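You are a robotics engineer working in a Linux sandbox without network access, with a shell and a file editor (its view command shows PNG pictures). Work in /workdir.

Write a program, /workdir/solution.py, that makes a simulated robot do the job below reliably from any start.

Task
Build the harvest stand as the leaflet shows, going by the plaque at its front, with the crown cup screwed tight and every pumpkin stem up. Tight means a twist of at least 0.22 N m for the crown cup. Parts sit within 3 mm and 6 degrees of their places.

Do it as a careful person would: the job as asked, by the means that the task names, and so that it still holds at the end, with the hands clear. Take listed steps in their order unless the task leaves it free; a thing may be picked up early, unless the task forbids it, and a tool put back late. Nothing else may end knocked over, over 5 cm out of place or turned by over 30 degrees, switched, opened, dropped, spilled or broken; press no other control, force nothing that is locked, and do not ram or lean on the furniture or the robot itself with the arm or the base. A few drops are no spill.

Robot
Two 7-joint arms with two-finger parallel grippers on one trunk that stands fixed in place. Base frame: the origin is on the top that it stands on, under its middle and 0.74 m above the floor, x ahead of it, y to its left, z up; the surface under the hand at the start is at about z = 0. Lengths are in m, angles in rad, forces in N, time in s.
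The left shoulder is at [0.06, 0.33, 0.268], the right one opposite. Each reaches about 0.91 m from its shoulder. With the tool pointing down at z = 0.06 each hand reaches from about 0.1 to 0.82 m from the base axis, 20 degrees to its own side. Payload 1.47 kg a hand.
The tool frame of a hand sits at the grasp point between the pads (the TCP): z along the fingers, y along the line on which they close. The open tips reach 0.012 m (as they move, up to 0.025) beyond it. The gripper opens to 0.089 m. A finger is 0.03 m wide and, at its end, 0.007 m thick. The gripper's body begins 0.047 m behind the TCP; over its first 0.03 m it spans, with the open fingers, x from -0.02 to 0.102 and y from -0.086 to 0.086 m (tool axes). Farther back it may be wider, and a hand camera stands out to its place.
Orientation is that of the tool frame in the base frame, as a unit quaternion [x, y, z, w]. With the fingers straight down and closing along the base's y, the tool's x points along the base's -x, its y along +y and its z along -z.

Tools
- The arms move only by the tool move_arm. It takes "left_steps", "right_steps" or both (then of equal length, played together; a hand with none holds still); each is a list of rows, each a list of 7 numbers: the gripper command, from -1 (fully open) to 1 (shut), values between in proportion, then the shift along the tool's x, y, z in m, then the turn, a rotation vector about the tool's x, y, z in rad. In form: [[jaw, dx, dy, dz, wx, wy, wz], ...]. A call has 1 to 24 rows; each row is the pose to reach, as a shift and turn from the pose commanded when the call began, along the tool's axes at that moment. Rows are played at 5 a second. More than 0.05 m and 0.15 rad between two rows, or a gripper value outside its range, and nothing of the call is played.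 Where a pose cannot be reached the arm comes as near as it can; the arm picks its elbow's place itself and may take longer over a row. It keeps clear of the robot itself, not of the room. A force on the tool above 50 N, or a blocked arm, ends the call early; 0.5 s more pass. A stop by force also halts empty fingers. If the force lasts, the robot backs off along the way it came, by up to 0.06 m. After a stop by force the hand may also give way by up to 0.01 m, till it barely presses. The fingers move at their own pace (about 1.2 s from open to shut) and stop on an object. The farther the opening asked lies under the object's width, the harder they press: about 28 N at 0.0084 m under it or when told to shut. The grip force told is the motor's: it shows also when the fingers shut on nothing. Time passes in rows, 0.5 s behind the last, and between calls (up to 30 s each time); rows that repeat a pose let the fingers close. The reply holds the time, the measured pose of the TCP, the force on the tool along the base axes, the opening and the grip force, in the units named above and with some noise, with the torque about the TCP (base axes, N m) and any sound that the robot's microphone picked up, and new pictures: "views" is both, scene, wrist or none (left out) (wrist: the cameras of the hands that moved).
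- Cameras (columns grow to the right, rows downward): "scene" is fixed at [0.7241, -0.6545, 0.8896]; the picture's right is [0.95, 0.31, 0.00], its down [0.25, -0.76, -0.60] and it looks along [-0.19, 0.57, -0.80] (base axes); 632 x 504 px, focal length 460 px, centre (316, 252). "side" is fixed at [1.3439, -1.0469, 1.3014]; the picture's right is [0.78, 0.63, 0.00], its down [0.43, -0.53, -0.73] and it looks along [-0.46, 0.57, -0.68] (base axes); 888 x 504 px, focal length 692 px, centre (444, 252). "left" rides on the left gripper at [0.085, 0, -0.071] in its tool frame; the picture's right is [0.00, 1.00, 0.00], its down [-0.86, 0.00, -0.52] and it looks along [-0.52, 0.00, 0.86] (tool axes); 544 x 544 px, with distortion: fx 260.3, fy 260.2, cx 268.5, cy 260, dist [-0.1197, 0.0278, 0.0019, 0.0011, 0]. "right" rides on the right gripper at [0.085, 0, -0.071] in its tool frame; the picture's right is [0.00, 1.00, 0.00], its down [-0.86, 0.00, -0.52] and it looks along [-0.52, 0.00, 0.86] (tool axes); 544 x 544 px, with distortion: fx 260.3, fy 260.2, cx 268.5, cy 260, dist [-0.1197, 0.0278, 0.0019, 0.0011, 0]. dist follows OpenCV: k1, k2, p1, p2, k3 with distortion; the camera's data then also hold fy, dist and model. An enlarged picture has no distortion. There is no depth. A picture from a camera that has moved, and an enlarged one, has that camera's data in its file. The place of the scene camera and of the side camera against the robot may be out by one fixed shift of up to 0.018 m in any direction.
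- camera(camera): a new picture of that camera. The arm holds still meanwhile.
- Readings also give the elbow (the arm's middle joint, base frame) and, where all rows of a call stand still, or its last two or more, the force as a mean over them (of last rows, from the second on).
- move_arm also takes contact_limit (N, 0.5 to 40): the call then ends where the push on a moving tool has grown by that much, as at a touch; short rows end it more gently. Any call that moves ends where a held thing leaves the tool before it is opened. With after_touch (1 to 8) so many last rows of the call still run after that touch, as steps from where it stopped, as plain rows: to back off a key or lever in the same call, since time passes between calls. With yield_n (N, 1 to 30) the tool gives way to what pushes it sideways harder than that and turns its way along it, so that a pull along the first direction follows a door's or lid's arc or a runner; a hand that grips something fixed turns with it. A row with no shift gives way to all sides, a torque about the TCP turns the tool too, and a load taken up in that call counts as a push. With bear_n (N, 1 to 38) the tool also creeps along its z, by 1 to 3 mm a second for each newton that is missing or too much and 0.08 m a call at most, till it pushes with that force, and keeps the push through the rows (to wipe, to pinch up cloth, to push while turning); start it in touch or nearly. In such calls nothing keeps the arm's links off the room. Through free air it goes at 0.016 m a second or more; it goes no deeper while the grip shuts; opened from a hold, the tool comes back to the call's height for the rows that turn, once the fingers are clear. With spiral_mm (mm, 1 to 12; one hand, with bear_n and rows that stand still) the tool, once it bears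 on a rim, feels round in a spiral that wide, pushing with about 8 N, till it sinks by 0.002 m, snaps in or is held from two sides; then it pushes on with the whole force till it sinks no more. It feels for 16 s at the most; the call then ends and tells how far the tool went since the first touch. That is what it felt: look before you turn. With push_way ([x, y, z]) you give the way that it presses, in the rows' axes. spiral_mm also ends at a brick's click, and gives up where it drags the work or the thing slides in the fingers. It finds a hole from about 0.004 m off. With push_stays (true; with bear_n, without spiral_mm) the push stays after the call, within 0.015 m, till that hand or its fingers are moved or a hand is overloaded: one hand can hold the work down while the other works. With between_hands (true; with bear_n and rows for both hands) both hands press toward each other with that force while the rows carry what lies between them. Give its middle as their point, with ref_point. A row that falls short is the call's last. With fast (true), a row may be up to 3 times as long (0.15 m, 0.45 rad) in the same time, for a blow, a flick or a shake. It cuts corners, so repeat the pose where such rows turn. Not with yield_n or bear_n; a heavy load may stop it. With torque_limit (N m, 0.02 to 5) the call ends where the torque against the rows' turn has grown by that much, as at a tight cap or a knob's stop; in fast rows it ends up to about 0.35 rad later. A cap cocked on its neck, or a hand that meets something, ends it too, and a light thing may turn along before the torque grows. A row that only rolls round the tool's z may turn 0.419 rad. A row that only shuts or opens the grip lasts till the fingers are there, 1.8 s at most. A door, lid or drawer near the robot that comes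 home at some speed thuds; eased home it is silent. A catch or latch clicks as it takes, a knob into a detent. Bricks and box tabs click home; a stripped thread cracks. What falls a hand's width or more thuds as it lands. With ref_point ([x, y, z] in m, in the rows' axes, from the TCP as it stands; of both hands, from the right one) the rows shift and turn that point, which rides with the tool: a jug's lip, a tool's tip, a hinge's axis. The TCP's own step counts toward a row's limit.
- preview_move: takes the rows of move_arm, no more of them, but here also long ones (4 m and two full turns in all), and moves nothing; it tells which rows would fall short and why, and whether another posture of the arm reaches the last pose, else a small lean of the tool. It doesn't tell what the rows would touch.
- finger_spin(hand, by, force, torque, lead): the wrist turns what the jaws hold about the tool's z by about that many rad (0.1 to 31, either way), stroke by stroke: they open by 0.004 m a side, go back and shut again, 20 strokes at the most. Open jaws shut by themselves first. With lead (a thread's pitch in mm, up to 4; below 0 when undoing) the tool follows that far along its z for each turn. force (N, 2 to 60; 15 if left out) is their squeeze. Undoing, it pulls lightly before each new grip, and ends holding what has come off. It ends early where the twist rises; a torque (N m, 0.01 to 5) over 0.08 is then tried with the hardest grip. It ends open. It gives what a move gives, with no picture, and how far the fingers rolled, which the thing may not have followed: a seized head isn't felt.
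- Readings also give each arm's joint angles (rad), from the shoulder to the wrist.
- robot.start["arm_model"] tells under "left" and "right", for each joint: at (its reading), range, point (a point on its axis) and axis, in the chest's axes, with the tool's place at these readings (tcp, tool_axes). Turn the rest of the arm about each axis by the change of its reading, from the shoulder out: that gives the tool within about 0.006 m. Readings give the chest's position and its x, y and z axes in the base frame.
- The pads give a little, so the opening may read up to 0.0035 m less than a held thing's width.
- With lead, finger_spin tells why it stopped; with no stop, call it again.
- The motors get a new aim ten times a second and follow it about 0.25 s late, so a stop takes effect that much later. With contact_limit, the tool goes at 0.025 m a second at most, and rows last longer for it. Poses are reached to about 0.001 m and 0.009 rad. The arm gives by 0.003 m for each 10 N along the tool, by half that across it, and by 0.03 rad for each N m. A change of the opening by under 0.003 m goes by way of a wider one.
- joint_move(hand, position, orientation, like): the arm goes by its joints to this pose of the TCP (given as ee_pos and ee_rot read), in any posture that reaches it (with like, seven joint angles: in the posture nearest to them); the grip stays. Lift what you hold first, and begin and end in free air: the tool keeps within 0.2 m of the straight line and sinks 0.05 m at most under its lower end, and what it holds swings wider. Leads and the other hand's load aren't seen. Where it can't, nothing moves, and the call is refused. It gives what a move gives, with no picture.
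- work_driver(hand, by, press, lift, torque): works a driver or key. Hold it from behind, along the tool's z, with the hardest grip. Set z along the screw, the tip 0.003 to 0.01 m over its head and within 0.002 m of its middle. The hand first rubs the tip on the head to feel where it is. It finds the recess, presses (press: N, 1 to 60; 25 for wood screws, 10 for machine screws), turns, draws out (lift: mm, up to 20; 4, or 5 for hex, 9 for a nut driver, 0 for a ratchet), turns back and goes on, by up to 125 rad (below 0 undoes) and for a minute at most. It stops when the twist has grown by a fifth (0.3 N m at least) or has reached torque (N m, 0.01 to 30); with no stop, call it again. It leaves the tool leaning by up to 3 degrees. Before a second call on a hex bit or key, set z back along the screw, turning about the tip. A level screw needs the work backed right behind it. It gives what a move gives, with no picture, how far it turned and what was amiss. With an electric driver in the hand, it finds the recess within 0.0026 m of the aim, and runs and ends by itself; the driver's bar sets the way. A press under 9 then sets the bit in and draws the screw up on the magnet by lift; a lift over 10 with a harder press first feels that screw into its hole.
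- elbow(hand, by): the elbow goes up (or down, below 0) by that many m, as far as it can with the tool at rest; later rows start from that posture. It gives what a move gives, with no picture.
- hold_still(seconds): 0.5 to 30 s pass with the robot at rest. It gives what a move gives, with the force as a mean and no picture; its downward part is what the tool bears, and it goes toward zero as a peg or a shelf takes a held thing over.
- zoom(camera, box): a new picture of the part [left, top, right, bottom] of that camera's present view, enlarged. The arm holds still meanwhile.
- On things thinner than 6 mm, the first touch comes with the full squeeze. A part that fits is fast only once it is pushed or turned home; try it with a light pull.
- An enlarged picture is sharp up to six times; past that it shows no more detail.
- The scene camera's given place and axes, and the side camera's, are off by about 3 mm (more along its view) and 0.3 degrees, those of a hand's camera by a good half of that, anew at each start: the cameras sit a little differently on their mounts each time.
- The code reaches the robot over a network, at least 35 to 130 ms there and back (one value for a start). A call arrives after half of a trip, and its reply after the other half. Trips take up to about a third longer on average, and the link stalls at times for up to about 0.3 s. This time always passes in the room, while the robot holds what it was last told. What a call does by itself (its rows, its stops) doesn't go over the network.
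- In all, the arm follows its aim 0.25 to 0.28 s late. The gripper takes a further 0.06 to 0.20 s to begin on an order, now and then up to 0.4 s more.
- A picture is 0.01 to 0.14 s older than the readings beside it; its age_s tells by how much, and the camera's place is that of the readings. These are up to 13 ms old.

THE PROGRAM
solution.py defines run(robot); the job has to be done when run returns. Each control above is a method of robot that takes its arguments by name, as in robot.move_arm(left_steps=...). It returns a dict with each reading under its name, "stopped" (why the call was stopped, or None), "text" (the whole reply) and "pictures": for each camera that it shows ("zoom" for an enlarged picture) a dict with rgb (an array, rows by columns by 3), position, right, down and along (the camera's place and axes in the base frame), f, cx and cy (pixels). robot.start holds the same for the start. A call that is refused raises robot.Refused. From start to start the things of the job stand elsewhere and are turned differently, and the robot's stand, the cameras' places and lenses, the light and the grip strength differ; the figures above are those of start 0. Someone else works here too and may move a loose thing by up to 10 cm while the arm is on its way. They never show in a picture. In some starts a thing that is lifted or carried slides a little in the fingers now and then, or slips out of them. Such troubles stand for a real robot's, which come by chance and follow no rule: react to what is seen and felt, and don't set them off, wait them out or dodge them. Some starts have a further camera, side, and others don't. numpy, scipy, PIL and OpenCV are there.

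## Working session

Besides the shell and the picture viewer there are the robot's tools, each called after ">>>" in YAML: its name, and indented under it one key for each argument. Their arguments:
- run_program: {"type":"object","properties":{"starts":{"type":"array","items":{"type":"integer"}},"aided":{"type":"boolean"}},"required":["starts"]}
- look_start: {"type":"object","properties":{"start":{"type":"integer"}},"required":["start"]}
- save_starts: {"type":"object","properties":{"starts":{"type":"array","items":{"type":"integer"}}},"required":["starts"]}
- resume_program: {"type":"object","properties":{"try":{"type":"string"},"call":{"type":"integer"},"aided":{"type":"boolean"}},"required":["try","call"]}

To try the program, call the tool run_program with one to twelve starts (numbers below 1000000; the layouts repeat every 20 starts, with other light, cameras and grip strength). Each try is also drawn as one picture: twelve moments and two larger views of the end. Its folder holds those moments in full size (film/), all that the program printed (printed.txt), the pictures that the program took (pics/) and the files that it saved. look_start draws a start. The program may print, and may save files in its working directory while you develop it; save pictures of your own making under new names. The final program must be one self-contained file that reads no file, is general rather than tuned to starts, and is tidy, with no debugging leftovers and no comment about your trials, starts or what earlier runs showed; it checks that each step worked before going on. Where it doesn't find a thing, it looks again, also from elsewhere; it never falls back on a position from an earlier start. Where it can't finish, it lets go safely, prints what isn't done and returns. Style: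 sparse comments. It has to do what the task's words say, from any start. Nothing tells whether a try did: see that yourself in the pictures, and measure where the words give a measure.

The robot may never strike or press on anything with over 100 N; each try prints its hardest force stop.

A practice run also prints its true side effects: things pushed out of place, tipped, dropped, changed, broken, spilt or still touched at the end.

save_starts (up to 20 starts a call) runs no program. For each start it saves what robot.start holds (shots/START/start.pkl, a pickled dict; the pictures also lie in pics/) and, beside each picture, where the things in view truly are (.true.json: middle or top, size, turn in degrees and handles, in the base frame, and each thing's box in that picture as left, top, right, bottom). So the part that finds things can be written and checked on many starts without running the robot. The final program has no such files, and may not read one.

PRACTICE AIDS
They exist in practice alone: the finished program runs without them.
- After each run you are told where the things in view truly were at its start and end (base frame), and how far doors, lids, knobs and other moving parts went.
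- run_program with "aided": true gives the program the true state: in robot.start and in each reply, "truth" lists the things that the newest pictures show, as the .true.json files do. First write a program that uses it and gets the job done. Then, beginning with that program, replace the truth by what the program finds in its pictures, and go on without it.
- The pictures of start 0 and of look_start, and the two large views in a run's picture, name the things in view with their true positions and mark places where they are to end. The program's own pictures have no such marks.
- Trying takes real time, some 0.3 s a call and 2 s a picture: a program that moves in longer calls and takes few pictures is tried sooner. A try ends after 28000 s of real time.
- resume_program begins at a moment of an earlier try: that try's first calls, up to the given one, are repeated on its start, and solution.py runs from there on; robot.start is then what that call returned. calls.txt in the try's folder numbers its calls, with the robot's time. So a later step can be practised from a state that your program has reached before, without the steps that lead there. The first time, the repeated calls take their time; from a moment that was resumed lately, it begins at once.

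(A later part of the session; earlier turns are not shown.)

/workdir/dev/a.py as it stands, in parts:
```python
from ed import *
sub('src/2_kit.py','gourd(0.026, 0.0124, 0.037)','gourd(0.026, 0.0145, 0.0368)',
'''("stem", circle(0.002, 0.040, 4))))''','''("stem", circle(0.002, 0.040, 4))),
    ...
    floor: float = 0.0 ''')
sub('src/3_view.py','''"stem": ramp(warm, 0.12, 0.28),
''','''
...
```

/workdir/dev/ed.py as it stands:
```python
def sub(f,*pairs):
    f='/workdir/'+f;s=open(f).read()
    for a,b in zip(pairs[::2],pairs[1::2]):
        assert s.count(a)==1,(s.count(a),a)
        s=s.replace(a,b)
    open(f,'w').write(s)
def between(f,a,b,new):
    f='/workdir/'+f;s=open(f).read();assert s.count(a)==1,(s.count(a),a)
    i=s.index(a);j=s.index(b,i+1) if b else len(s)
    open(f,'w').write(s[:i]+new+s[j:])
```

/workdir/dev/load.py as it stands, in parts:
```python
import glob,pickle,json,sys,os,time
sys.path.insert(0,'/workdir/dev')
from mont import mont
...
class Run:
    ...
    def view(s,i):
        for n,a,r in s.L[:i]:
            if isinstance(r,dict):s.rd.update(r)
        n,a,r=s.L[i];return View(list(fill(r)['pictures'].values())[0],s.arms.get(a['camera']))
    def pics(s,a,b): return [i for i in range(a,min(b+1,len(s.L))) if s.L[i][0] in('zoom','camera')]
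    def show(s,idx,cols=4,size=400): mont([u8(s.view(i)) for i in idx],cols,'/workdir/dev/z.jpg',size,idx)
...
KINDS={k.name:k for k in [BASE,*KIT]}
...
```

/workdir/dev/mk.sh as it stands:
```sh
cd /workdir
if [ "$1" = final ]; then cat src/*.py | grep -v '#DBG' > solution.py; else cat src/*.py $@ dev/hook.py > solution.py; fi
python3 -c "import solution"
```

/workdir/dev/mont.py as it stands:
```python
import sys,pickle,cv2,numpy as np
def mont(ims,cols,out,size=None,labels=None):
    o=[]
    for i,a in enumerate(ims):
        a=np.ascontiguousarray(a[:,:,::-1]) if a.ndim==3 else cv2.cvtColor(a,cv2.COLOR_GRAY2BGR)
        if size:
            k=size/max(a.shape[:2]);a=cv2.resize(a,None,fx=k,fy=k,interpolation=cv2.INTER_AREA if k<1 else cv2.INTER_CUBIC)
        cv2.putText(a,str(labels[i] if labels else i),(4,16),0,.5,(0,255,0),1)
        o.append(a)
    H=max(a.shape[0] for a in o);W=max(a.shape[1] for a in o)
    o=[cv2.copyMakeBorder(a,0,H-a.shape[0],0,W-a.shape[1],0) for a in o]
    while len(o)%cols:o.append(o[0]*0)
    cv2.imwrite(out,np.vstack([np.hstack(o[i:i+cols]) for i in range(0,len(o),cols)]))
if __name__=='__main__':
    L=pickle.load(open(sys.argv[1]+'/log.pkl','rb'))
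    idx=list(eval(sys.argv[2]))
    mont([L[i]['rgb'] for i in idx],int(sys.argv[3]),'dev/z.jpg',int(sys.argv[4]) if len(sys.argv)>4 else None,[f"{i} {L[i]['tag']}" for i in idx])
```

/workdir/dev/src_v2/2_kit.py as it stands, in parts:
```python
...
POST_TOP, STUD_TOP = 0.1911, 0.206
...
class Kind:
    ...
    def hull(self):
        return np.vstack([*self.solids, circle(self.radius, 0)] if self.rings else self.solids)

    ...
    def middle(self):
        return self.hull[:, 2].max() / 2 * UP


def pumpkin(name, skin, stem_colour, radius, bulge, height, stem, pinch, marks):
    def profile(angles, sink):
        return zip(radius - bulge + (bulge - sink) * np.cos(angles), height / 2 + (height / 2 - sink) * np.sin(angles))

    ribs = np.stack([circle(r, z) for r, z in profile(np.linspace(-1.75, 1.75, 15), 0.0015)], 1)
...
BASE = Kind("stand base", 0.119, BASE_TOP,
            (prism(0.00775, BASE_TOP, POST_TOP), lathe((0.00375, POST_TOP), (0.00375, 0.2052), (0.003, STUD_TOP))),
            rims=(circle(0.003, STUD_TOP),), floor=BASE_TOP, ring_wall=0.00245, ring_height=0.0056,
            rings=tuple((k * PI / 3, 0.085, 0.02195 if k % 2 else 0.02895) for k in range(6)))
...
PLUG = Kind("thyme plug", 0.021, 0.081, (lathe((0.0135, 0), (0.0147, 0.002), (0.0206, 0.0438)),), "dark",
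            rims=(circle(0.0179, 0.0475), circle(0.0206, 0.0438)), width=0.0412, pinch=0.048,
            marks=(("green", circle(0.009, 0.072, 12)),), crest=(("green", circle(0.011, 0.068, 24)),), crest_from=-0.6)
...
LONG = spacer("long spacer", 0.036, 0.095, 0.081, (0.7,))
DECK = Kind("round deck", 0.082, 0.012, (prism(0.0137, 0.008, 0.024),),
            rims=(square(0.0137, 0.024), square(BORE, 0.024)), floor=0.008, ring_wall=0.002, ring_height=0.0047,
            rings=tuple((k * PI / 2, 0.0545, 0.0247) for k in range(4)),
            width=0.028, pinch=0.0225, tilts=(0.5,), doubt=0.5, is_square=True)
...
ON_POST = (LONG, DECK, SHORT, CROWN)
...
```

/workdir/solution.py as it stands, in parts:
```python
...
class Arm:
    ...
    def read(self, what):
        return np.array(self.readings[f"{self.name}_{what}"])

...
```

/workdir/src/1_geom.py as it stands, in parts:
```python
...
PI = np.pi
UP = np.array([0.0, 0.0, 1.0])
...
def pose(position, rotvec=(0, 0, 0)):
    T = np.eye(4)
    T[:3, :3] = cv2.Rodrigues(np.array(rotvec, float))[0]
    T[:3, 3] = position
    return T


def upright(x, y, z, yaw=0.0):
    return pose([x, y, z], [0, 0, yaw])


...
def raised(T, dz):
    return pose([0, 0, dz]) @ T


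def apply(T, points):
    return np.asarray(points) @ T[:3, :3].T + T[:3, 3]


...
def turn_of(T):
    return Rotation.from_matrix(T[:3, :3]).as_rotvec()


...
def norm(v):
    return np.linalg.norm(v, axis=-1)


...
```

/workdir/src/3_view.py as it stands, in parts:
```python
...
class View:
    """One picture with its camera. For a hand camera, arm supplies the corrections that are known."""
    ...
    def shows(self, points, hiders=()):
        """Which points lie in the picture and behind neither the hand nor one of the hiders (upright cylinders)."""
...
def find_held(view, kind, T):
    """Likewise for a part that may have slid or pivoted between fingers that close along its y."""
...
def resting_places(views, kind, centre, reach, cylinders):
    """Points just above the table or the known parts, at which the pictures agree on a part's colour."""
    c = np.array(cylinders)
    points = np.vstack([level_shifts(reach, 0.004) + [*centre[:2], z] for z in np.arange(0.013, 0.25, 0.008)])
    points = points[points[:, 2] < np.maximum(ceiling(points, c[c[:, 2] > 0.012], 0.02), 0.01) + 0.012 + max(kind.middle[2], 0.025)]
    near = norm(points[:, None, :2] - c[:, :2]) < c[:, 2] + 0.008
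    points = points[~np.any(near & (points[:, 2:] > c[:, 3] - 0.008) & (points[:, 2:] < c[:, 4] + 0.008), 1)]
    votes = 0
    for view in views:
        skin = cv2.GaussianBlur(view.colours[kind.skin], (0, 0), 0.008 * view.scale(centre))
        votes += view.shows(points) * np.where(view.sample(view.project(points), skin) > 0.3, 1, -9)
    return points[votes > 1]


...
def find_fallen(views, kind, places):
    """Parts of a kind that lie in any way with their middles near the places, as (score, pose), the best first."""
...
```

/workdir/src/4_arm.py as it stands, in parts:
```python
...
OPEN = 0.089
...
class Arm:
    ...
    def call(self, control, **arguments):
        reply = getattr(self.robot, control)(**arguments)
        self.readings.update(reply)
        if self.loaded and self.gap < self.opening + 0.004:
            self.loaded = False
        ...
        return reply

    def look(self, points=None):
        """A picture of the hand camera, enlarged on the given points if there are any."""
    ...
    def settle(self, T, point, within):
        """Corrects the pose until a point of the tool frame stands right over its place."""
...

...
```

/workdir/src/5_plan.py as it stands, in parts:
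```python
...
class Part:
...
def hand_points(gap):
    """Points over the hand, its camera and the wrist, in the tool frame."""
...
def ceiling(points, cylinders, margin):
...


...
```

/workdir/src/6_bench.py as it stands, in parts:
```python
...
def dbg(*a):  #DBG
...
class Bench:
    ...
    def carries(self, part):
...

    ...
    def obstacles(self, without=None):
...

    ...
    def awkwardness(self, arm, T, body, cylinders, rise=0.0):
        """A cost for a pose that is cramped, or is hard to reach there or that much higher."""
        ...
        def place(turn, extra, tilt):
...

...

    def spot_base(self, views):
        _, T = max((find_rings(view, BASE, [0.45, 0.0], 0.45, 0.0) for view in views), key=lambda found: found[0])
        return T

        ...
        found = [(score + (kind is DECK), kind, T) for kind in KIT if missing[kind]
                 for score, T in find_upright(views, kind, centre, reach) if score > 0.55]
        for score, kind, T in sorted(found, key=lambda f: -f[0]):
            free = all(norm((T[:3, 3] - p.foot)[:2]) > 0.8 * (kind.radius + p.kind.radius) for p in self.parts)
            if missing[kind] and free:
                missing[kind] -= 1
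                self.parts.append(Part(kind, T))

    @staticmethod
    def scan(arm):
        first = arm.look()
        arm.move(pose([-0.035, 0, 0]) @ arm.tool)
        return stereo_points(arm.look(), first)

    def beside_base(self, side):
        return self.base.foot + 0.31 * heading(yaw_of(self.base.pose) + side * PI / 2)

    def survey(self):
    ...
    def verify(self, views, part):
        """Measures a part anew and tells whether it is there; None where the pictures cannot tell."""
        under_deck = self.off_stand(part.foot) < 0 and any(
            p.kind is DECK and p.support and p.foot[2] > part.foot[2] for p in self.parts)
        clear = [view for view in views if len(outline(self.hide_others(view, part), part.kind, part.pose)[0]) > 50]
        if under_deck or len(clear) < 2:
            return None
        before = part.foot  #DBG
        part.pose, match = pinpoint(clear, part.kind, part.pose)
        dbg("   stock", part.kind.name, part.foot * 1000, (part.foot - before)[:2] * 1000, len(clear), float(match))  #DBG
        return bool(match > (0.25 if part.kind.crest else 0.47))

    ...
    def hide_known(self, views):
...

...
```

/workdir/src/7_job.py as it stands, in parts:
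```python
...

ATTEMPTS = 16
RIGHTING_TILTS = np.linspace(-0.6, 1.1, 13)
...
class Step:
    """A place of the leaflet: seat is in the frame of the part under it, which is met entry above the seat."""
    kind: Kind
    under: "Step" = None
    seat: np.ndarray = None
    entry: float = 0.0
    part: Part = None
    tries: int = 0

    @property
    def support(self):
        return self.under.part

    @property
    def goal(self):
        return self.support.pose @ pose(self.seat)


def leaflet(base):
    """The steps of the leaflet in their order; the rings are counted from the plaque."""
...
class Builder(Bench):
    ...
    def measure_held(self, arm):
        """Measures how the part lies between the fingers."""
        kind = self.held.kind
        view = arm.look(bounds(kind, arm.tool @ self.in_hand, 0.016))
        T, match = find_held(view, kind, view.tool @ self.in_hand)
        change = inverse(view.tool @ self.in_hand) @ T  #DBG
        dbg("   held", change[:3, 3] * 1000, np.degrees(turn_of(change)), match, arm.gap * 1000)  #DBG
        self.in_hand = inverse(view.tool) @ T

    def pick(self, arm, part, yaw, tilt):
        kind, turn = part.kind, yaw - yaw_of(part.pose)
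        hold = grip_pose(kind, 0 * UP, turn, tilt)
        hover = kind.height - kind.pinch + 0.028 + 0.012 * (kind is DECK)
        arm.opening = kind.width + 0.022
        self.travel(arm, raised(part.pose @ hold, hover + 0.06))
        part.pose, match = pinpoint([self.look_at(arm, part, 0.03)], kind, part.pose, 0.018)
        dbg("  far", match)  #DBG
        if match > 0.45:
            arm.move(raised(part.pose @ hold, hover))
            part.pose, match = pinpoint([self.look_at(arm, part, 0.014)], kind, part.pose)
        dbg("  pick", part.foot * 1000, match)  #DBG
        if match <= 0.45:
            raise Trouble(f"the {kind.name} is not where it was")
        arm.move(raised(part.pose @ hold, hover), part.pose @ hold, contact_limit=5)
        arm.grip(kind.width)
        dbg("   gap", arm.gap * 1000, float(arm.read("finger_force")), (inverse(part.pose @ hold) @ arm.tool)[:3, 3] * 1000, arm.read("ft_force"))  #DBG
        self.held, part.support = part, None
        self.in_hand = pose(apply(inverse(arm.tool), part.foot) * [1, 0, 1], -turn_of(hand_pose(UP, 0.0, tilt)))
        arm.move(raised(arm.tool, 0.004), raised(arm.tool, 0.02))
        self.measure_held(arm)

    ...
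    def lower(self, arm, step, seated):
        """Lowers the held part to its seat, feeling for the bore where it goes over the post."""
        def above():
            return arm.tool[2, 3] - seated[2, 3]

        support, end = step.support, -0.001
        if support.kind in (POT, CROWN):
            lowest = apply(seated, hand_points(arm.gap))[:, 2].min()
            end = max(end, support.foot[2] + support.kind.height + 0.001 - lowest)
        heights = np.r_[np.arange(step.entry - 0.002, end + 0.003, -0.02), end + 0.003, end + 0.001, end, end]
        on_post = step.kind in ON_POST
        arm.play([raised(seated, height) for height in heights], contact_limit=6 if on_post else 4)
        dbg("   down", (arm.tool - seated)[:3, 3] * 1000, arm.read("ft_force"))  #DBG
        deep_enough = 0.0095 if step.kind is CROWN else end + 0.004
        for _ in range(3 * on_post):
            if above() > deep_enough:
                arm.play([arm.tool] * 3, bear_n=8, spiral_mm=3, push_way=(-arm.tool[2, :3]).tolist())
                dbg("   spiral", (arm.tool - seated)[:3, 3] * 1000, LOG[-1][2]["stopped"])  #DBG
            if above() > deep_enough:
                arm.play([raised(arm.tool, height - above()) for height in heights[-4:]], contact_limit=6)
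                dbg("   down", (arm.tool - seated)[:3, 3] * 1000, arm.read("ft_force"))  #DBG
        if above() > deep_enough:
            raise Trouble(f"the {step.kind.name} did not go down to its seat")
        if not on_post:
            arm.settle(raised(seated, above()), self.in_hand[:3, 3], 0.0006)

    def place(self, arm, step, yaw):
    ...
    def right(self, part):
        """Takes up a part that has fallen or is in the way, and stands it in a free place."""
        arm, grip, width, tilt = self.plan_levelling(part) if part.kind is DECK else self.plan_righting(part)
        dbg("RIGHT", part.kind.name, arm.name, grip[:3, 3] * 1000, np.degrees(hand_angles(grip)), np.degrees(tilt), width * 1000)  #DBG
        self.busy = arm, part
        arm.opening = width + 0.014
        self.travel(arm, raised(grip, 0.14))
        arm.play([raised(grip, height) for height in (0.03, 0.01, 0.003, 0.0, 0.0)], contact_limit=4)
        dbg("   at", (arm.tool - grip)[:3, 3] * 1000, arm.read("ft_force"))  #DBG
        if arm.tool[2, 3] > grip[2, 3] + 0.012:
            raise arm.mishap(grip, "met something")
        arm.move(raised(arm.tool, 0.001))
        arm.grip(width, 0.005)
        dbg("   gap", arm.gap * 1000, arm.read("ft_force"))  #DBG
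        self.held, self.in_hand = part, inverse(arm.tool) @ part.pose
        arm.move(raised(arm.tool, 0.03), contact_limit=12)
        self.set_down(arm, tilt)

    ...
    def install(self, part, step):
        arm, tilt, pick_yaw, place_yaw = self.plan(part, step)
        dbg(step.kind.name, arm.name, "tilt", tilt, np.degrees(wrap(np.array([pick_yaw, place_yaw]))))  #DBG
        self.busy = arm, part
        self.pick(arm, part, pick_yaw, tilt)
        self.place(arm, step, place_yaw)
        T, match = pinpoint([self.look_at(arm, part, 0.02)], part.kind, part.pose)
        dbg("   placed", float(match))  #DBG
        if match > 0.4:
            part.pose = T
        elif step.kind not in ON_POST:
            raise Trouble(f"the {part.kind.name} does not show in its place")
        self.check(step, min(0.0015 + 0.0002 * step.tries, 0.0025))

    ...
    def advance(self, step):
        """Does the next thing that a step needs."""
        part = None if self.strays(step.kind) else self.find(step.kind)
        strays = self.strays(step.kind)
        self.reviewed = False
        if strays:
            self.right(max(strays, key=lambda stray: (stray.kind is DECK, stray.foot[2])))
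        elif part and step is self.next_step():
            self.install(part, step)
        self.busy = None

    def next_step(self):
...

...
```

```bash
cd /workdir && awk '$1>=140 && $1<=170' runs/027_start8/dbg.txt | grep -v stock| cut -c1-100; python3 - <<'E'
import glob,re,numpy as np,collections
d=collections.defaultdict(list)
for f in sorted(glob.glob('runs/02[3-7]*/dbg.txt')):
    for l in open(f):
        m=re.match(r'\d+ ([a-z ]+) (left|right) tilt (\S+)',l)
        if m: cur=m[1]
        m=re.match(r'(\d+) +(far|pick|placed) .*?(\S+)$',l)
        if m: d[cur,m[2]].append(float(m[3]))
for k,v in sorted(d.items()): print(k,len(v),sorted(v)[:9])
E
```

```text
141    down [-0.02, 0.44, 0.3] [-0.8, -0.3, -0.5]
144    placed 0.95
144    check thumb pot [0.14, -0.4] -0.0
144 thyme plug right tilt 0.0 [40.0, 21.0]
146   far 0.41
146   pick [500.6, -270.88, 8.0] 0.41
146 TROUBLE the thyme plug is not where it was
162    examined thyme plug [495.43, -274.04, 19.9] 2.86 0.53
162 thyme plug right tilt 0.0 [50.0, 21.0]
164   far 0.58
166   pick [493.09, -276.76, -2.0] 0.53
168    gap 40.2 28.2 [0.35, -0.15, -1.4] [0.1, 0.4, 0.7]
170    held [1.53, 0.33, 8.07] [0.0, 1.17, 0.0] 0.84 40.2
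('candle', 'far') 34 [0.85, 0.91, 0.91, 0.91, 0.91, 0.91, 0.92, 0.92, 0.92]
('candle', 'pick') 34 [0.93, 0.94, 0.94, 0.95, 0.95, 0.95, 0.95, 0.95, 0.95]
('candle', 'placed') 24 [0.88, 0.89, 0.9, 0.9, 0.91, 0.91, 0.92, 0.92, 0.93]
('candle cup', 'far') 36 [0.76, 0.8, 0.82, 0.83, 0.83, 0.84, 0.84, 0.84, 0.84]
('candle cup', 'pick') 36 [0.04, 0.83, 0.84, 0.87, 0.88, 0.91, 0.91, 0.91, 0.91]
('candle cup', 'placed') 26 [0.81, 0.81, 0.82, 0.82, 0.83, 0.83, 0.83, 0.83, 0.84]
('crown cup', 'far') 19 [0.81, 0.82, 0.86, 0.88, 0.88, 0.88, 0.88, 0.88, 0.89]
('crown cup', 'pick') 19 [0.72, 0.8, 0.87, 0.88, 0.89, 0.9, 0.91, 0.92, 0.92]
('crown cup', 'placed') 12 [0.85, 0.88, 0.88, 0.89, 0.92, 0.92, 0.92, 0.93, 0.93]
('long spacer', 'far') 22 [0.92, 0.99, 0.99, 0.99, 0.99, 1.0, 1.0, 1.0, 1.0]
('long spacer', 'pick') 22 [0.94, 0.95, 0.96, 0.97, 0.97, 0.98, 0.98, 0.98, 0.98]
('long spacer', 'placed') 14 [0.94, 0.96, 0.97, 0.99, 1.0, 1.0, 1.0, 1.0, 1.0]
('orange pumpkin', 'far') 59 [0.0, 0.79, 0.81, 0.82, 0.83, 0.83, 0.84, 0.84, 0.84]
('orange pumpkin', 'pick') 59 [0.0, 0.0, 0.77, 0.78, 0.79, 0.79, 0.8, 0.8, 0.8]
('orange pumpkin', 'placed') 42 [0.69, 0.76, 0.77, 0.78, 0.78, 0.79, 0.79, 0.8, 0.8]
('round deck', 'far') 39 [0.32, 0.36, 0.36, 0.38, 0.38, 0.79, 0.83, 0.84, 0.87]
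('round deck', 'pick') 39 [0.19, 0.32, 0.36, 0.36, 0.38, 0.38, 0.78, 0.85, 0.85]
('round deck', 'placed') 13 [0.94, 0.95, 0.96, 0.96, 0.96, 0.97, 0.97, 0.97, 0.97]
('short spacer', 'far') 18 [0.97, 0.99, 0.99, 0.99, 1.0, 1.0, 1.0, 1.0, 1.0]
('short spacer', 'pick') 18 [0.98, 0.99, 0.99, 0.99, 1.0, 1.0, 1.0, 1.0, 1.0]
('short spacer', 'placed') 12 [0.96, 0.97, 0.97, 0.97, 0.99, 0.99, 0.99, 0.99, 0.99]
('thumb pot', 'far') 89 [0.82, 0.85, 0.87, 0.89, 0.9, 0.9, 0.91, 0.91, 0.91]
('thumb pot', 'pick') 89 [0.08, 0.13, 0.13, 0.16, 0.17, 0.17, 0.86, 0.86, 0.89]
('thumb pot', 'placed') 62 [0.84, 0.88, 0.9, 0.9, 0.9, 0.91, 0.91, 0.91, 0.91]
('thyme plug', 'far') 82 [0.0, 0.41, 0.55, 0.56, 0.57, 0.57, 0.58, 0.59, 0.59]
('thyme plug', 'pick') 82 [0.0, 0.41, 0.53, 0.58, 0.67, 0.69, 0.7, 0.7, 0.7]
('thyme plug', 'placed') 57 [0.51, 0.52, 0.57, 0.63, 0.64, 0.66, 0.67, 0.67, 0.7]
('white pumpkin', 'far') 97 [0.67, 0.71, 0.72, 0.74, 0.75, 0.75, 0.75, 0.76, 0.76]
('white pumpkin', 'pick') 97 [0.0, 0.71, 0.72, 0.73, 0.73, 0.74, 0.75, 0.75, 0.76]
('white pumpkin', 'placed') 61 [0.7, 0.71, 0.73, 0.73, 0.73, 0.74, 0.74, 0.76, 0.76]
```

```bash
cd /workdir && cat > /tmp/e.py <<'E'
import sys;sys.path.insert(0,'/workdir/dev')
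from ed import *
sub('src/2_kit.py','''        return self.hull[:, 2].max() / 2 * UP
''','''        return self.hull[:, 2].max() / 2 * UP

    @property
    def least_match(self):
        """The share of its outline that has to match; a crest that shows is evidence by itself."""
        return 0.3 if self.crest else 0.45
''')
sub('src/6_bench.py','return bool(match > (0.25 if part.kind.crest else 0.47))','return bool(match > part.kind.least_match)')
sub('src/7_job.py','        if match > 0.45:\n','        if match > kind.least_match:\n','        if match <= 0.45:\n','        if match <= kind.least_match:\n',
'        if match > 0.4:\n','        if match > part.kind.least_match:\n',
'        arm.opening = kind.width + 0.022\n','        arm.opening = kind.width + (0.010 if kind is DECK else 0.022)\n',
'ATTEMPTS = 16','ATTEMPTS = 30',
'''        self.busy = arm, part
        self.pick(arm, part, pick_yaw, tilt)
''','''        self.busy = arm, part
        step.failed_picks += 1
        self.pick(arm, part, pick_yaw, tilt)
        step.failed_picks = 0
''','    tries: int = 0\n','    tries: int = 0\n    failed_picks: int = 0\n',
'''        elif part and step is self.next_step():
''','''        elif part and step.failed_picks > 2:
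            step.failed_picks = 0
            self.right(part)
        elif part and step is self.next_step():
''')
sub('src/3_view.py','''    points = points[points[:, 2] < np.maximum(ceiling(points, c[c[:, 2] > 0.012], 0.02), 0.01) + 0.012 + max(kind.middle[2], 0.025)]
''','''    beds = np.where(points[:, 2] > POST_TOP, ceiling(points, c, 0.01), ceiling(points, c[c[:, 2] > 0.012], 0.02))
    points = points[points[:, 2] < np.maximum(beds, 0.01) + 0.012 + max(kind.middle[2], 0.025)]
''')
E
python3 /tmp/e.py; cd dev; python3 - <<'E'
from load import *
R=Run('027_start1');views=[R.view(i) for i in R.pics(313,327)[-3:]];b=Builder.__new__(Builder);b.held=None
b.parts=[Part(KINDS[n],T) for n,T in R.state['parts']];b.hide_known(views);t=time.time()
for s,T in find_fallen(views,LONG,resting_places(views,LONG,np.array([.458,-.035,.04]),.18,b.obstacles()))[:4]:print(round(s,2),apply(T,LONG.middle)*1000,np.degrees(np.arccos(T[2,2])))
print(time.time()-t,[v.shows(np.array([.452,-.029,.229])) for v in views],[v.eye for v in views]);R.show(R.pics(313,327)[-3:],3,400)
E
```

```text
0.49 [642.5  88.5  38.5] 63.943567964342655
0.44 [623.  106.   41.5] 63.358361781902
0.39 [ 362.  -194.    22.5] 89.08939385780157
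0.38 [292.   31.5  18. ] 92.57046700204025
81.51508355140686 [np.True_, np.True_, np.True_] [array([ 0.5 , -0.14,  0.39]), array([0.55, 0.03, 0.39]), array([0.37, 0.03, 0.39])]
```

View /workdir/dev/z.jpg

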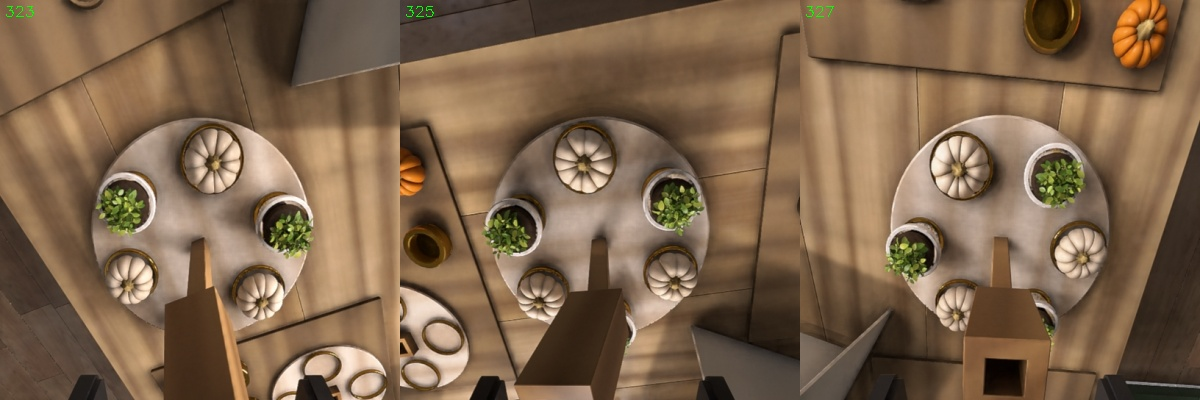

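```bash
cd /workdir && cat > /tmp/e.py <<'E'
import sys;sys.path.insert(0,'/workdir/dev')
from ed import *
sub('src/3_view.py','''    beds = np.where(points[:, 2] > POST_TOP, ceiling(points, c, 0.01), ceiling(points, c[c[:, 2] > 0.012], 0.02))
    points = points[points[:, 2] < np.maximum(beds, 0.01) + 0.012 + max(kind.middle[2], 0.025)]
''','''    beds = np.maximum(ceiling(points, c[c[:, 2] > 0.012], 0.02), 0.01)
    points = points[points[:, 2] < beds + 0.012 + max(kind.middle[2], 0.025)]
''')
E
python3 /tmp/e.py; cd dev; python3 - <<'E'
from load import *
sift=cv2.SIFT_create(3000);bf=cv2.BFMatcher()
def feat(f):
    im=cv2.resize(cv2.imread(f),None,fx=2,fy=2,interpolation=cv2.INTER_CUBIC);k,d=sift.detectAndCompute(im,None);return im,np.array([p.pt for p in k]),d
fs=sorted(glob.glob('/workdir/runs/026_start30/film/*'));print(fs[:3],cv2.imread(fs[0]).shape)
ims=[cv2.imread(f'/workdir/shots/{i}/pics/000_scene.png')[:,:,::-1].copy() for i in (0,1)]+[cv2.imread(fs[0])[:,:,::-1].copy()]
print([(i,[d.split('/')[-1][:3] for d in sorted(glob.glob(f'/workdir/runs/*_start{i}'))][-1]) for i in range(20)])
R=Run('026_start30');idx=[i for i in R.pics(0,70) if R.L[i][0]=='camera'];R.show(idx[::2],4,260)
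E
```

```text
['/workdir/runs/026_start30/film/00_0s.png', '/workdir/runs/026_start30/film/01_35s.png', '/workdir/runs/026_start30/film/02_75s.png'] (400, 640, 3)
[(0, '022'), (1, '027'), (2, '025'), (3, '025'), (4, '025'), (5, '024'), (6, '025'), (7, '025'), (8, '027'), (9, '027'), (10, '027'), (11, '027'), (12, '019'), (13, '019'), (14, '019'), (15, '019'), (16, '023'), (17, '025'), (18, '023'), (19, '003')]
```

View /workdir/dev/z.jpg

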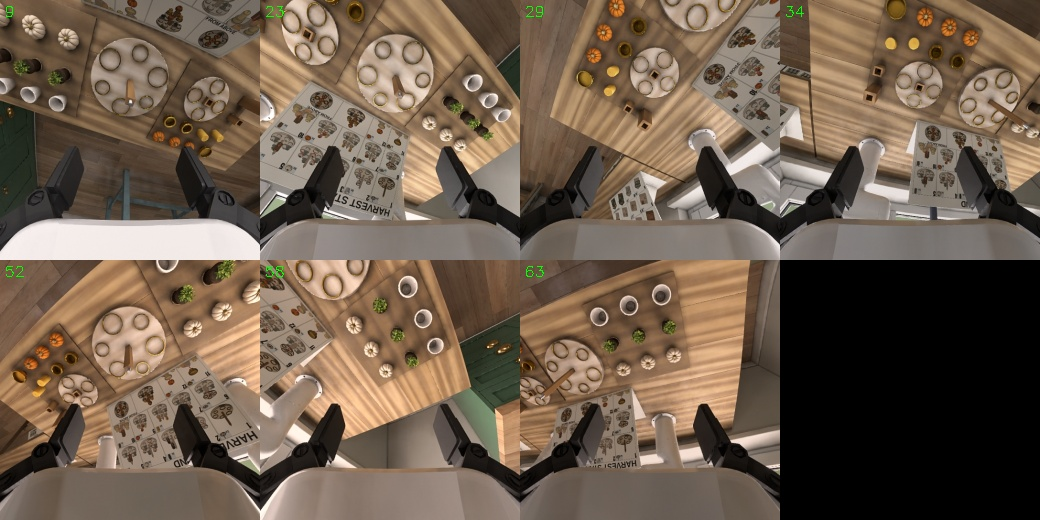

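```bash
cd /workdir/dev; python3 - <<'E'
from load import *
sift=cv2.SIFT_create();bf=cv2.BFMatcher()
K=np.array([[260.3,0,268.5],[0,260.2,260],[0,0,1]]);D=np.array([-0.1197,0.0278,0.0019,0.0011,0]);K2=np.array([[450,0,600],[0,450,600],[0,0,1.]]);mx,my=cv2.initUndistortRectifyMap(K,D,None,K2,(1200,1200),cv2.CV_32F)
def feat(f,mask=None):
    im=cv2.imread(f);im=cv2.remap(im,mx,my,cv2.INTER_CUBIC) if im.shape[0]==544 else cv2.resize(im,None,fx=3,fy=3,interpolation=cv2.INTER_CUBIC)
    k,d=sift.detectAndCompute(im,mask);return im,np.array([p.pt for p in k]),d
R=Run('026_start30');f=list(R.L[23][2]['pictures'].values())[0]['file']
und=lambda p:cv2.undistortPoints(np.float32(p).reshape(-1,1,2),K,D,P=K2).reshape(-1,2)
c=und([[(322-260)*544/260,100*544/260]])[0];mask=np.zeros((1200,1200),np.uint8)
cv2.fillPoly(mask,[und(np.array([[55,80],[146,134],[140,165],[15,125]])*544/260).astype(np.int32)],255)
ref,rp,rd=feat(f,mask);M=np.vstack([cv2.getRotationMatrix2D(tuple(map(float,c)),180+30,1.7),[0,0,1]]);M[:2,2]+=[190,95]-c
out=[];lab=[]
for i in range(20):
    fs=glob.glob(f'/workdir/shots/{i}/pics/*.png')
    for d in sorted(glob.glob(f'/workdir/runs/*_start{i}'))[-1:]: fs+=[x for x in sorted(glob.glob(d+'/pics/0[0-4]*.png')) if 'zoom' not in x or i==19][:24]
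    best=(0,None)
    for g in fs:
        im,p,d=feat(g)
        if d is None or len(d)<9: continue
        m=[a for a,b in bf.knnMatch(rd,d,k=2) if a.distance<.8*b.distance]
        if len(m)<8:continue
        H,inl=cv2.findHomography(p[[a.trainIdx for a in m]],rp[[a.queryIdx for a in m]],cv2.RANSAC,3)
        if H is not None and len({a.trainIdx for a,k in zip(m,inl) if k})>best[0]:best=(len({a.trainIdx for a,k in zip(m,inl) if k}),cv2.warpPerspective(im,M@H,(290,200)))
    out.append(best[1] if best[0] else np.zeros((200,290,3),np.uint8));cv2.putText(out[-1],f'{i}',(2,20),0,.7,(0,255,0),2)
cv2.imwrite('z.jpg',np.vstack([np.hstack(out[k:k+5]) for k in range(0,20,5)]))
E
```

```text
(no output)
```

View /workdir/dev/z.jpg

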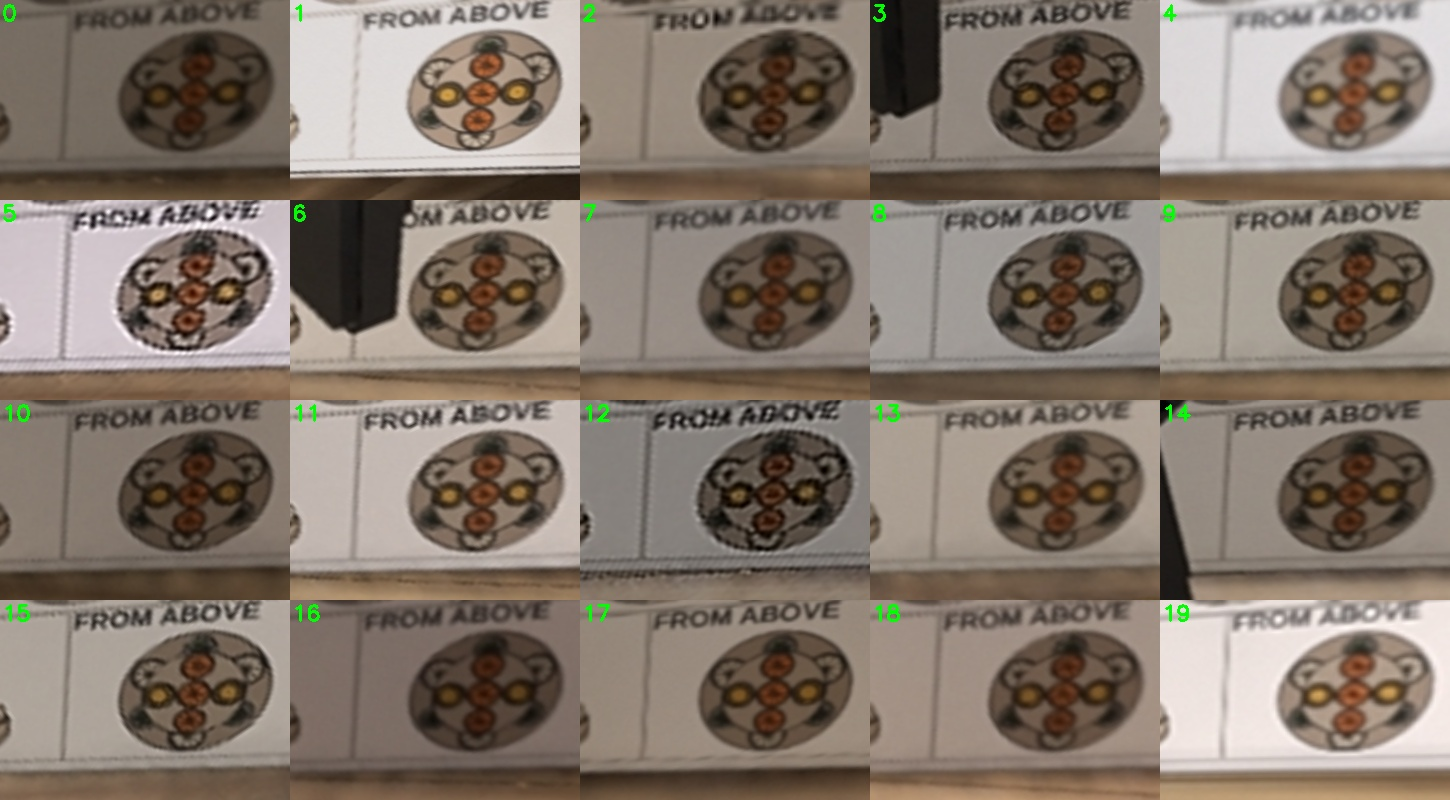

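```bash
cd /workdir && sh dev/mk.sh final && wc -l solution.py && grep -n '.\{121,\}' src/*.py | grep -v '#DBG'; python3 - <<'E'
import ast,re,collections
s=open('/workdir/solution.py').read();t=ast.parse(s);w=collections.Counter(re.findall(r'\w+',s))
names=set()
for n in ast.walk(t):
    if isinstance(n,(ast.FunctionDef,ast.ClassDef)):names.add(n.name)
    if isinstance(n,ast.Name) and isinstance(n.ctx,ast.Store):names.add(n.id)
    if isinstance(n,ast.Attribute) and isinstance(n.ctx,ast.Store):names.add(n.attr)
    if isinstance(n,ast.alias):names.add(n.asname or n.name)
print([n for n in names if w[n]<2])
for f in ast.walk(t):
    if isinstance(f,ast.FunctionDef):
        st={n.id for n in ast.walk(f) if isinstance(n,ast.Name) and isinstance(n.ctx,ast.Store)}|{a.arg for a in f.args.args};ld={n.id for n in ast.walk(f) if isinstance(n,ast.Name) and isinstance(n.ctx,ast.Load)}
        if st-ld-{'_'}:print(f.name,st-ld-{'_'})
E
```

```text
1775 solution.py
src/3_view.py:472:        poses += [upright(0, 0, 0, k * 2 * PI / n) @ pose([0, 0, 0], [0, tilt, 0]) @ upright(*-kind.middle, roll * PI / 6)
src/6_bench.py:104:            return 1.5 * self.awkwardness(arm, place(*option), body, self.obstacles()) + abs(turn) + 5 * abs(extra) + tilt
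src/6_bench.py:188:                self.base.pose = self.spot_base([arm.look(), View(arm.call("camera", camera="scene")["pictures"]["scene"])])
src/7_job.py:301:        if step.kind not in (PLUG, *ON_POST) and not self.carries(part) and norm((part.pose - step.goal)[:2, 3]) > within:
[]
spot_base {'self'}
measure_held {'match'}
```

```bash
cd /workdir && cat > /tmp/e.py <<'E'
import sys;sys.path.insert(0,'/workdir/dev')
from ed import *
sub('src/3_view.py','''        poses += [upright(0, 0, 0, k * 2 * PI / n) @ pose([0, 0, 0], [0, tilt, 0]) @ upright(*-kind.middle, roll * PI / 6)
''','''        tipped = pose([0, 0, 0], [0, tilt, 0])
        poses += [upright(0, 0, 0, k * 2 * PI / n) @ tipped @ upright(*-kind.middle, roll * PI / 6)
''')
sub('src/6_bench.py','''            return 1.5 * self.awkwardness(arm, place(*option), body, self.obstacles()) + abs(turn) + 5 * abs(extra) + tilt

        body = hand_points(OPEN)
''','''            return 1.5 * self.awkwardness(arm, place(*option), body, cylinders) + abs(turn) + 5 * abs(extra) + tilt

        body, cylinders = hand_points(OPEN), self.obstacles()
''','''                self.base.pose = self.spot_base([arm.look(), View(arm.call("camera", camera="scene")["pictures"]["scene"])])
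''','''                scene = View(arm.call("camera", camera="scene")["pictures"]["scene"])
                self.base.pose = self.spot_base([scene, arm.look()])
''','    def spot_base(self, views):','    @staticmethod\n    def spot_base(views):')
sub('src/7_job.py','''        if step.kind not in (PLUG, *ON_POST) and not self.carries(part) and norm((part.pose - step.goal)[:2, 3]) > within:
''','''        has_play = step.kind not in (PLUG, *ON_POST)
        if has_play and not self.carries(part) and norm((part.pose - step.goal)[:2, 3]) > within:
''','''        T, match = find_held(view, kind, view.tool @ self.in_hand)
''','''        T, _ = find_held(view, kind, view.tool @ self.in_hand)
''','np.degrees(turn_of(change)), match,','np.degrees(turn_of(change)), _,')
E
python3 /tmp/e.py; cd dev; cat > off.py <<'E'
from load import *
import collections
res=collections.defaultdict(list)
for f in sorted(glob.glob('/workdir/runs/'+sys.argv[1]+'/state.pkl')):
    P=pickle.load(open(f,'rb'))['parts'];B=Part(BASE,P[0][1]);steps=leaflet(Step(BASE,part=B))
    for s in steps:
        s.part=Part(s.kind,s.goal);d=min([norm((T-s.goal)[:3,3][:2]) for n,T in P if n==s.kind.name and abs(T[2,3]-s.goal[2,3])<.005],default=1)
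        if d<.01:res[s.kind.name].append(d*1000)
for k,v in res.items():print(k,len(v),np.percentile(v,[50,90,100]))
E
python3 off.py '02[3-7]*'
```

```text
thumb pot 73 [0.88 1.37 1.65]
thyme plug 65 [1.28 2.39 3.4 ]
white pumpkin 64 [0.96 1.67 2.32]
long spacer 19 [0.66 0.97 1.03]
round deck 16 [0.77 1.2  2.08]
candle cup 32 [1.16 2.56 4.33]
candle 32 [1.49 2.32 3.01]
orange pumpkin 46 [1.08 2.08 2.63]
short spacer 14 [0.54 1.03 1.25]
crown cup 14 [0.49 0.91 1.05]
```

```bash
cd /workdir && for d in 026_start21 026_start37 026_start28 026_start29 026_start30 027_start9 027_start10 027_start11 025_start3 023_start16; do echo $d $(grep -B8 -m1 'check round deck' runs/$d/dbg.txt | grep -E 'support|down|spiral|check' | cut -c5-50 | tr -s ' ' | tr '\n' '|'); done; sed -n '/round deck.*tilt/,$p' runs/026_start28/dbg.txt | grep -E 'check|support|stand|stock|down' | cut -c1-100 | tr -s ' ' | head -44
```

```text
026_start21 support [1.22, -0.4] -0.09 0.89 55| down [-0.73, -0.39, -0.5] [-0.5, 0.1, -2.3]| check round deck [-0.19, -0.04] 0.33|
026_start37 support [1.03, 0.33] -0.11 0.91 57| down [0.28, -0.05, 69.89] [1.1, 0.6, -2.0]| spiral [-0.22, -0.25, -0.71] stopped in row| check round deck [0.48, 0.44] 0.04|
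026_start28 support [1.23, 0.17] 0.04 0.88 60| down [0.31, -0.59, -0.39] [-3.4, 1.7, -0.8]| check round deck [0.17, -0.76] -0.05|
026_start29 support [0.74, -0.08] 0.07 0.93 58| down [-0.02, 0.18, 0.83] [0.0, 1.3, 1.6]| check round deck [-0.55, -0.34] 0.45|
026_start30 support [0.25, 0.02] 0.06 0.93 55| down [1.4, -0.64, 70.92] [0.1, 0.6, -1.9]| spiral [-0.3, 0.36, -0.18] stopped in row 3| check round deck [0.34, -0.36] -0.09|
027_start9 support [0.92, 0.11] 0.09 0.92 56| down [0.4, 0.08, 0.09] [-0.4, 0.0, 1.0]| check round deck [0.26, -0.54] 0.08|
027_start10 support [0.83, -0.02] -0.08 0.92 64| down [1.32, -0.28, 70.48] [0.7, 0.1, -2.3]| spiral [-0.38, 1.32, -0.82] None| check round deck [-0.39, 0.75] 0.18|
027_start11 support [0.98, -0.62] -0.04 0.9 65| down [-0.09, 0.14, -0.09] [-0.7, 0.2, -0.4]| check round deck [0.19, -0.52] -0.09|
025_start3 support [1.15, 0.08] 0.01 0.91 59| down [-0.29, 0.05, 0.5] [-0.8, 0.8, 2.8]| check round deck [-0.24, 0.43] 0.16|
023_start16
357 support [1.23, 0.17] 0.04 0.88 60
364 down [0.31, -0.59, -0.39] [-3.4, 1.7, -0.8]
367 check round deck [0.17, -0.76] -0.05
380 support [-0.19, 0.36] 0.01 0.93 466
385 down [1.05, 0.08, 0.21] [-0.5, -0.6, 1.3]
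393 check candle cup [-0.69, 0.78] 0.0
408 support [0.76, 0.78] 0.92 0.96 135
413 down [-0.64, -0.92, -0.1] [0.3, -1.0, 0.4]
418 check candle cup [0.61, 0.29] 0.0
434 support [-0.55, -1.24] 0.0 0.76 238
438 down [0.67, 0.84, -0.09] [0.1, 1.0, 1.8]
443 check candle [-1.28, 0.39] 0.0
459 support [0.53, 0.01] 0.0 0.64 243
464 down [-0.88, -0.17, -0.39] [-0.3, -1.0, 1.4]
468 check candle [-0.31, 0.41] 0.0
483 support [-0.49, 0.84] 1.37 0.97 111
490 down [0.61, -0.5, -0.19] [-0.5, 1.0, 1.7]
495 check orange pumpkin [-0.46, 0.59] -0.0
509 support [-0.11, -0.27] 0.2 0.91 259
514 down [-1.04, -1.02, -0.09] [-0.2, -0.3, 1.0]
518 check orange pumpkin [-1.36, 0.99] -0.0
532 support [-0.82, -0.21] 0.06 0.9 108
539 down [-0.7, 0.69, 0.13] [2.0, -1.7, 1.6]
542 check short spacer [-0.26, 0.45] -0.18
557 support [0.0, -0.03] -0.0 0.84 19
561 down [1.14, -0.41, 7.79] [-0.7, 1.5, 0.3]
578 check crown cup [-0.15, 0.29] -0.0
591 support [-0.11, 0.09] -0.0 0.89 167
595 down [0.42, 0.1, 1.11] [0.3, 0.2, 0.7]
598 check orange pumpkin [-0.36, -1.5] -0.0
609 stand [0.0, 0.0, 0.0] 0.0 0.3
609 stand [0.0, 0.4, 0.0] -0.29 0.26
609 stock candle [459.65, -94.25, 131.0] [-0.0, 0.9] 3 0.91
609 stock candle [453.17, 13.69, 131.0] [2.59, 0.86] 2 0.85
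609 stock orange pumpkin [510.55, -38.2, 127.0] [0.61, -0.2] 3 0.85
609 stock orange pumpkin [400.97, -43.76, 127.0] [0.77, -0.43] 2 0.83
609 check thumb pot [0.01, -1.09] 0.0
609 check thumb pot [-0.36, -0.83] -0.0
609 check thumb pot [-0.76, -0.19] -0.0
609 check thyme plug [0.06, -0.32] 0.0
609 check thyme plug [0.55, -0.74] -0.0
609 check thyme plug [0.98, 1.23] -0.0
609 check white pumpkin [-1.02, -0.67] -0.0
609 check white pumpkin [0.85, -0.78] -0.0
```

```bash
cd /workdir && cat > /tmp/e.py <<'E'
import sys;sys.path.insert(0,'/workdir/dev')
from ed import *
sub('src/7_job.py','''        if not on_post:
            arm.settle(raised(seated, above()), self.in_hand[:3, 3], 0.0006)
''','''        if not on_post:  # corrections are made just off the seat, or they would drag the deck round
            arm.settle(raised(seated, above() + 0.002 * (end < 0)), self.in_hand[:3, 3], 0.0006)
''')
E
python3 /tmp/e.py; sh dev/mk.sh
```

```text
(no output)
```

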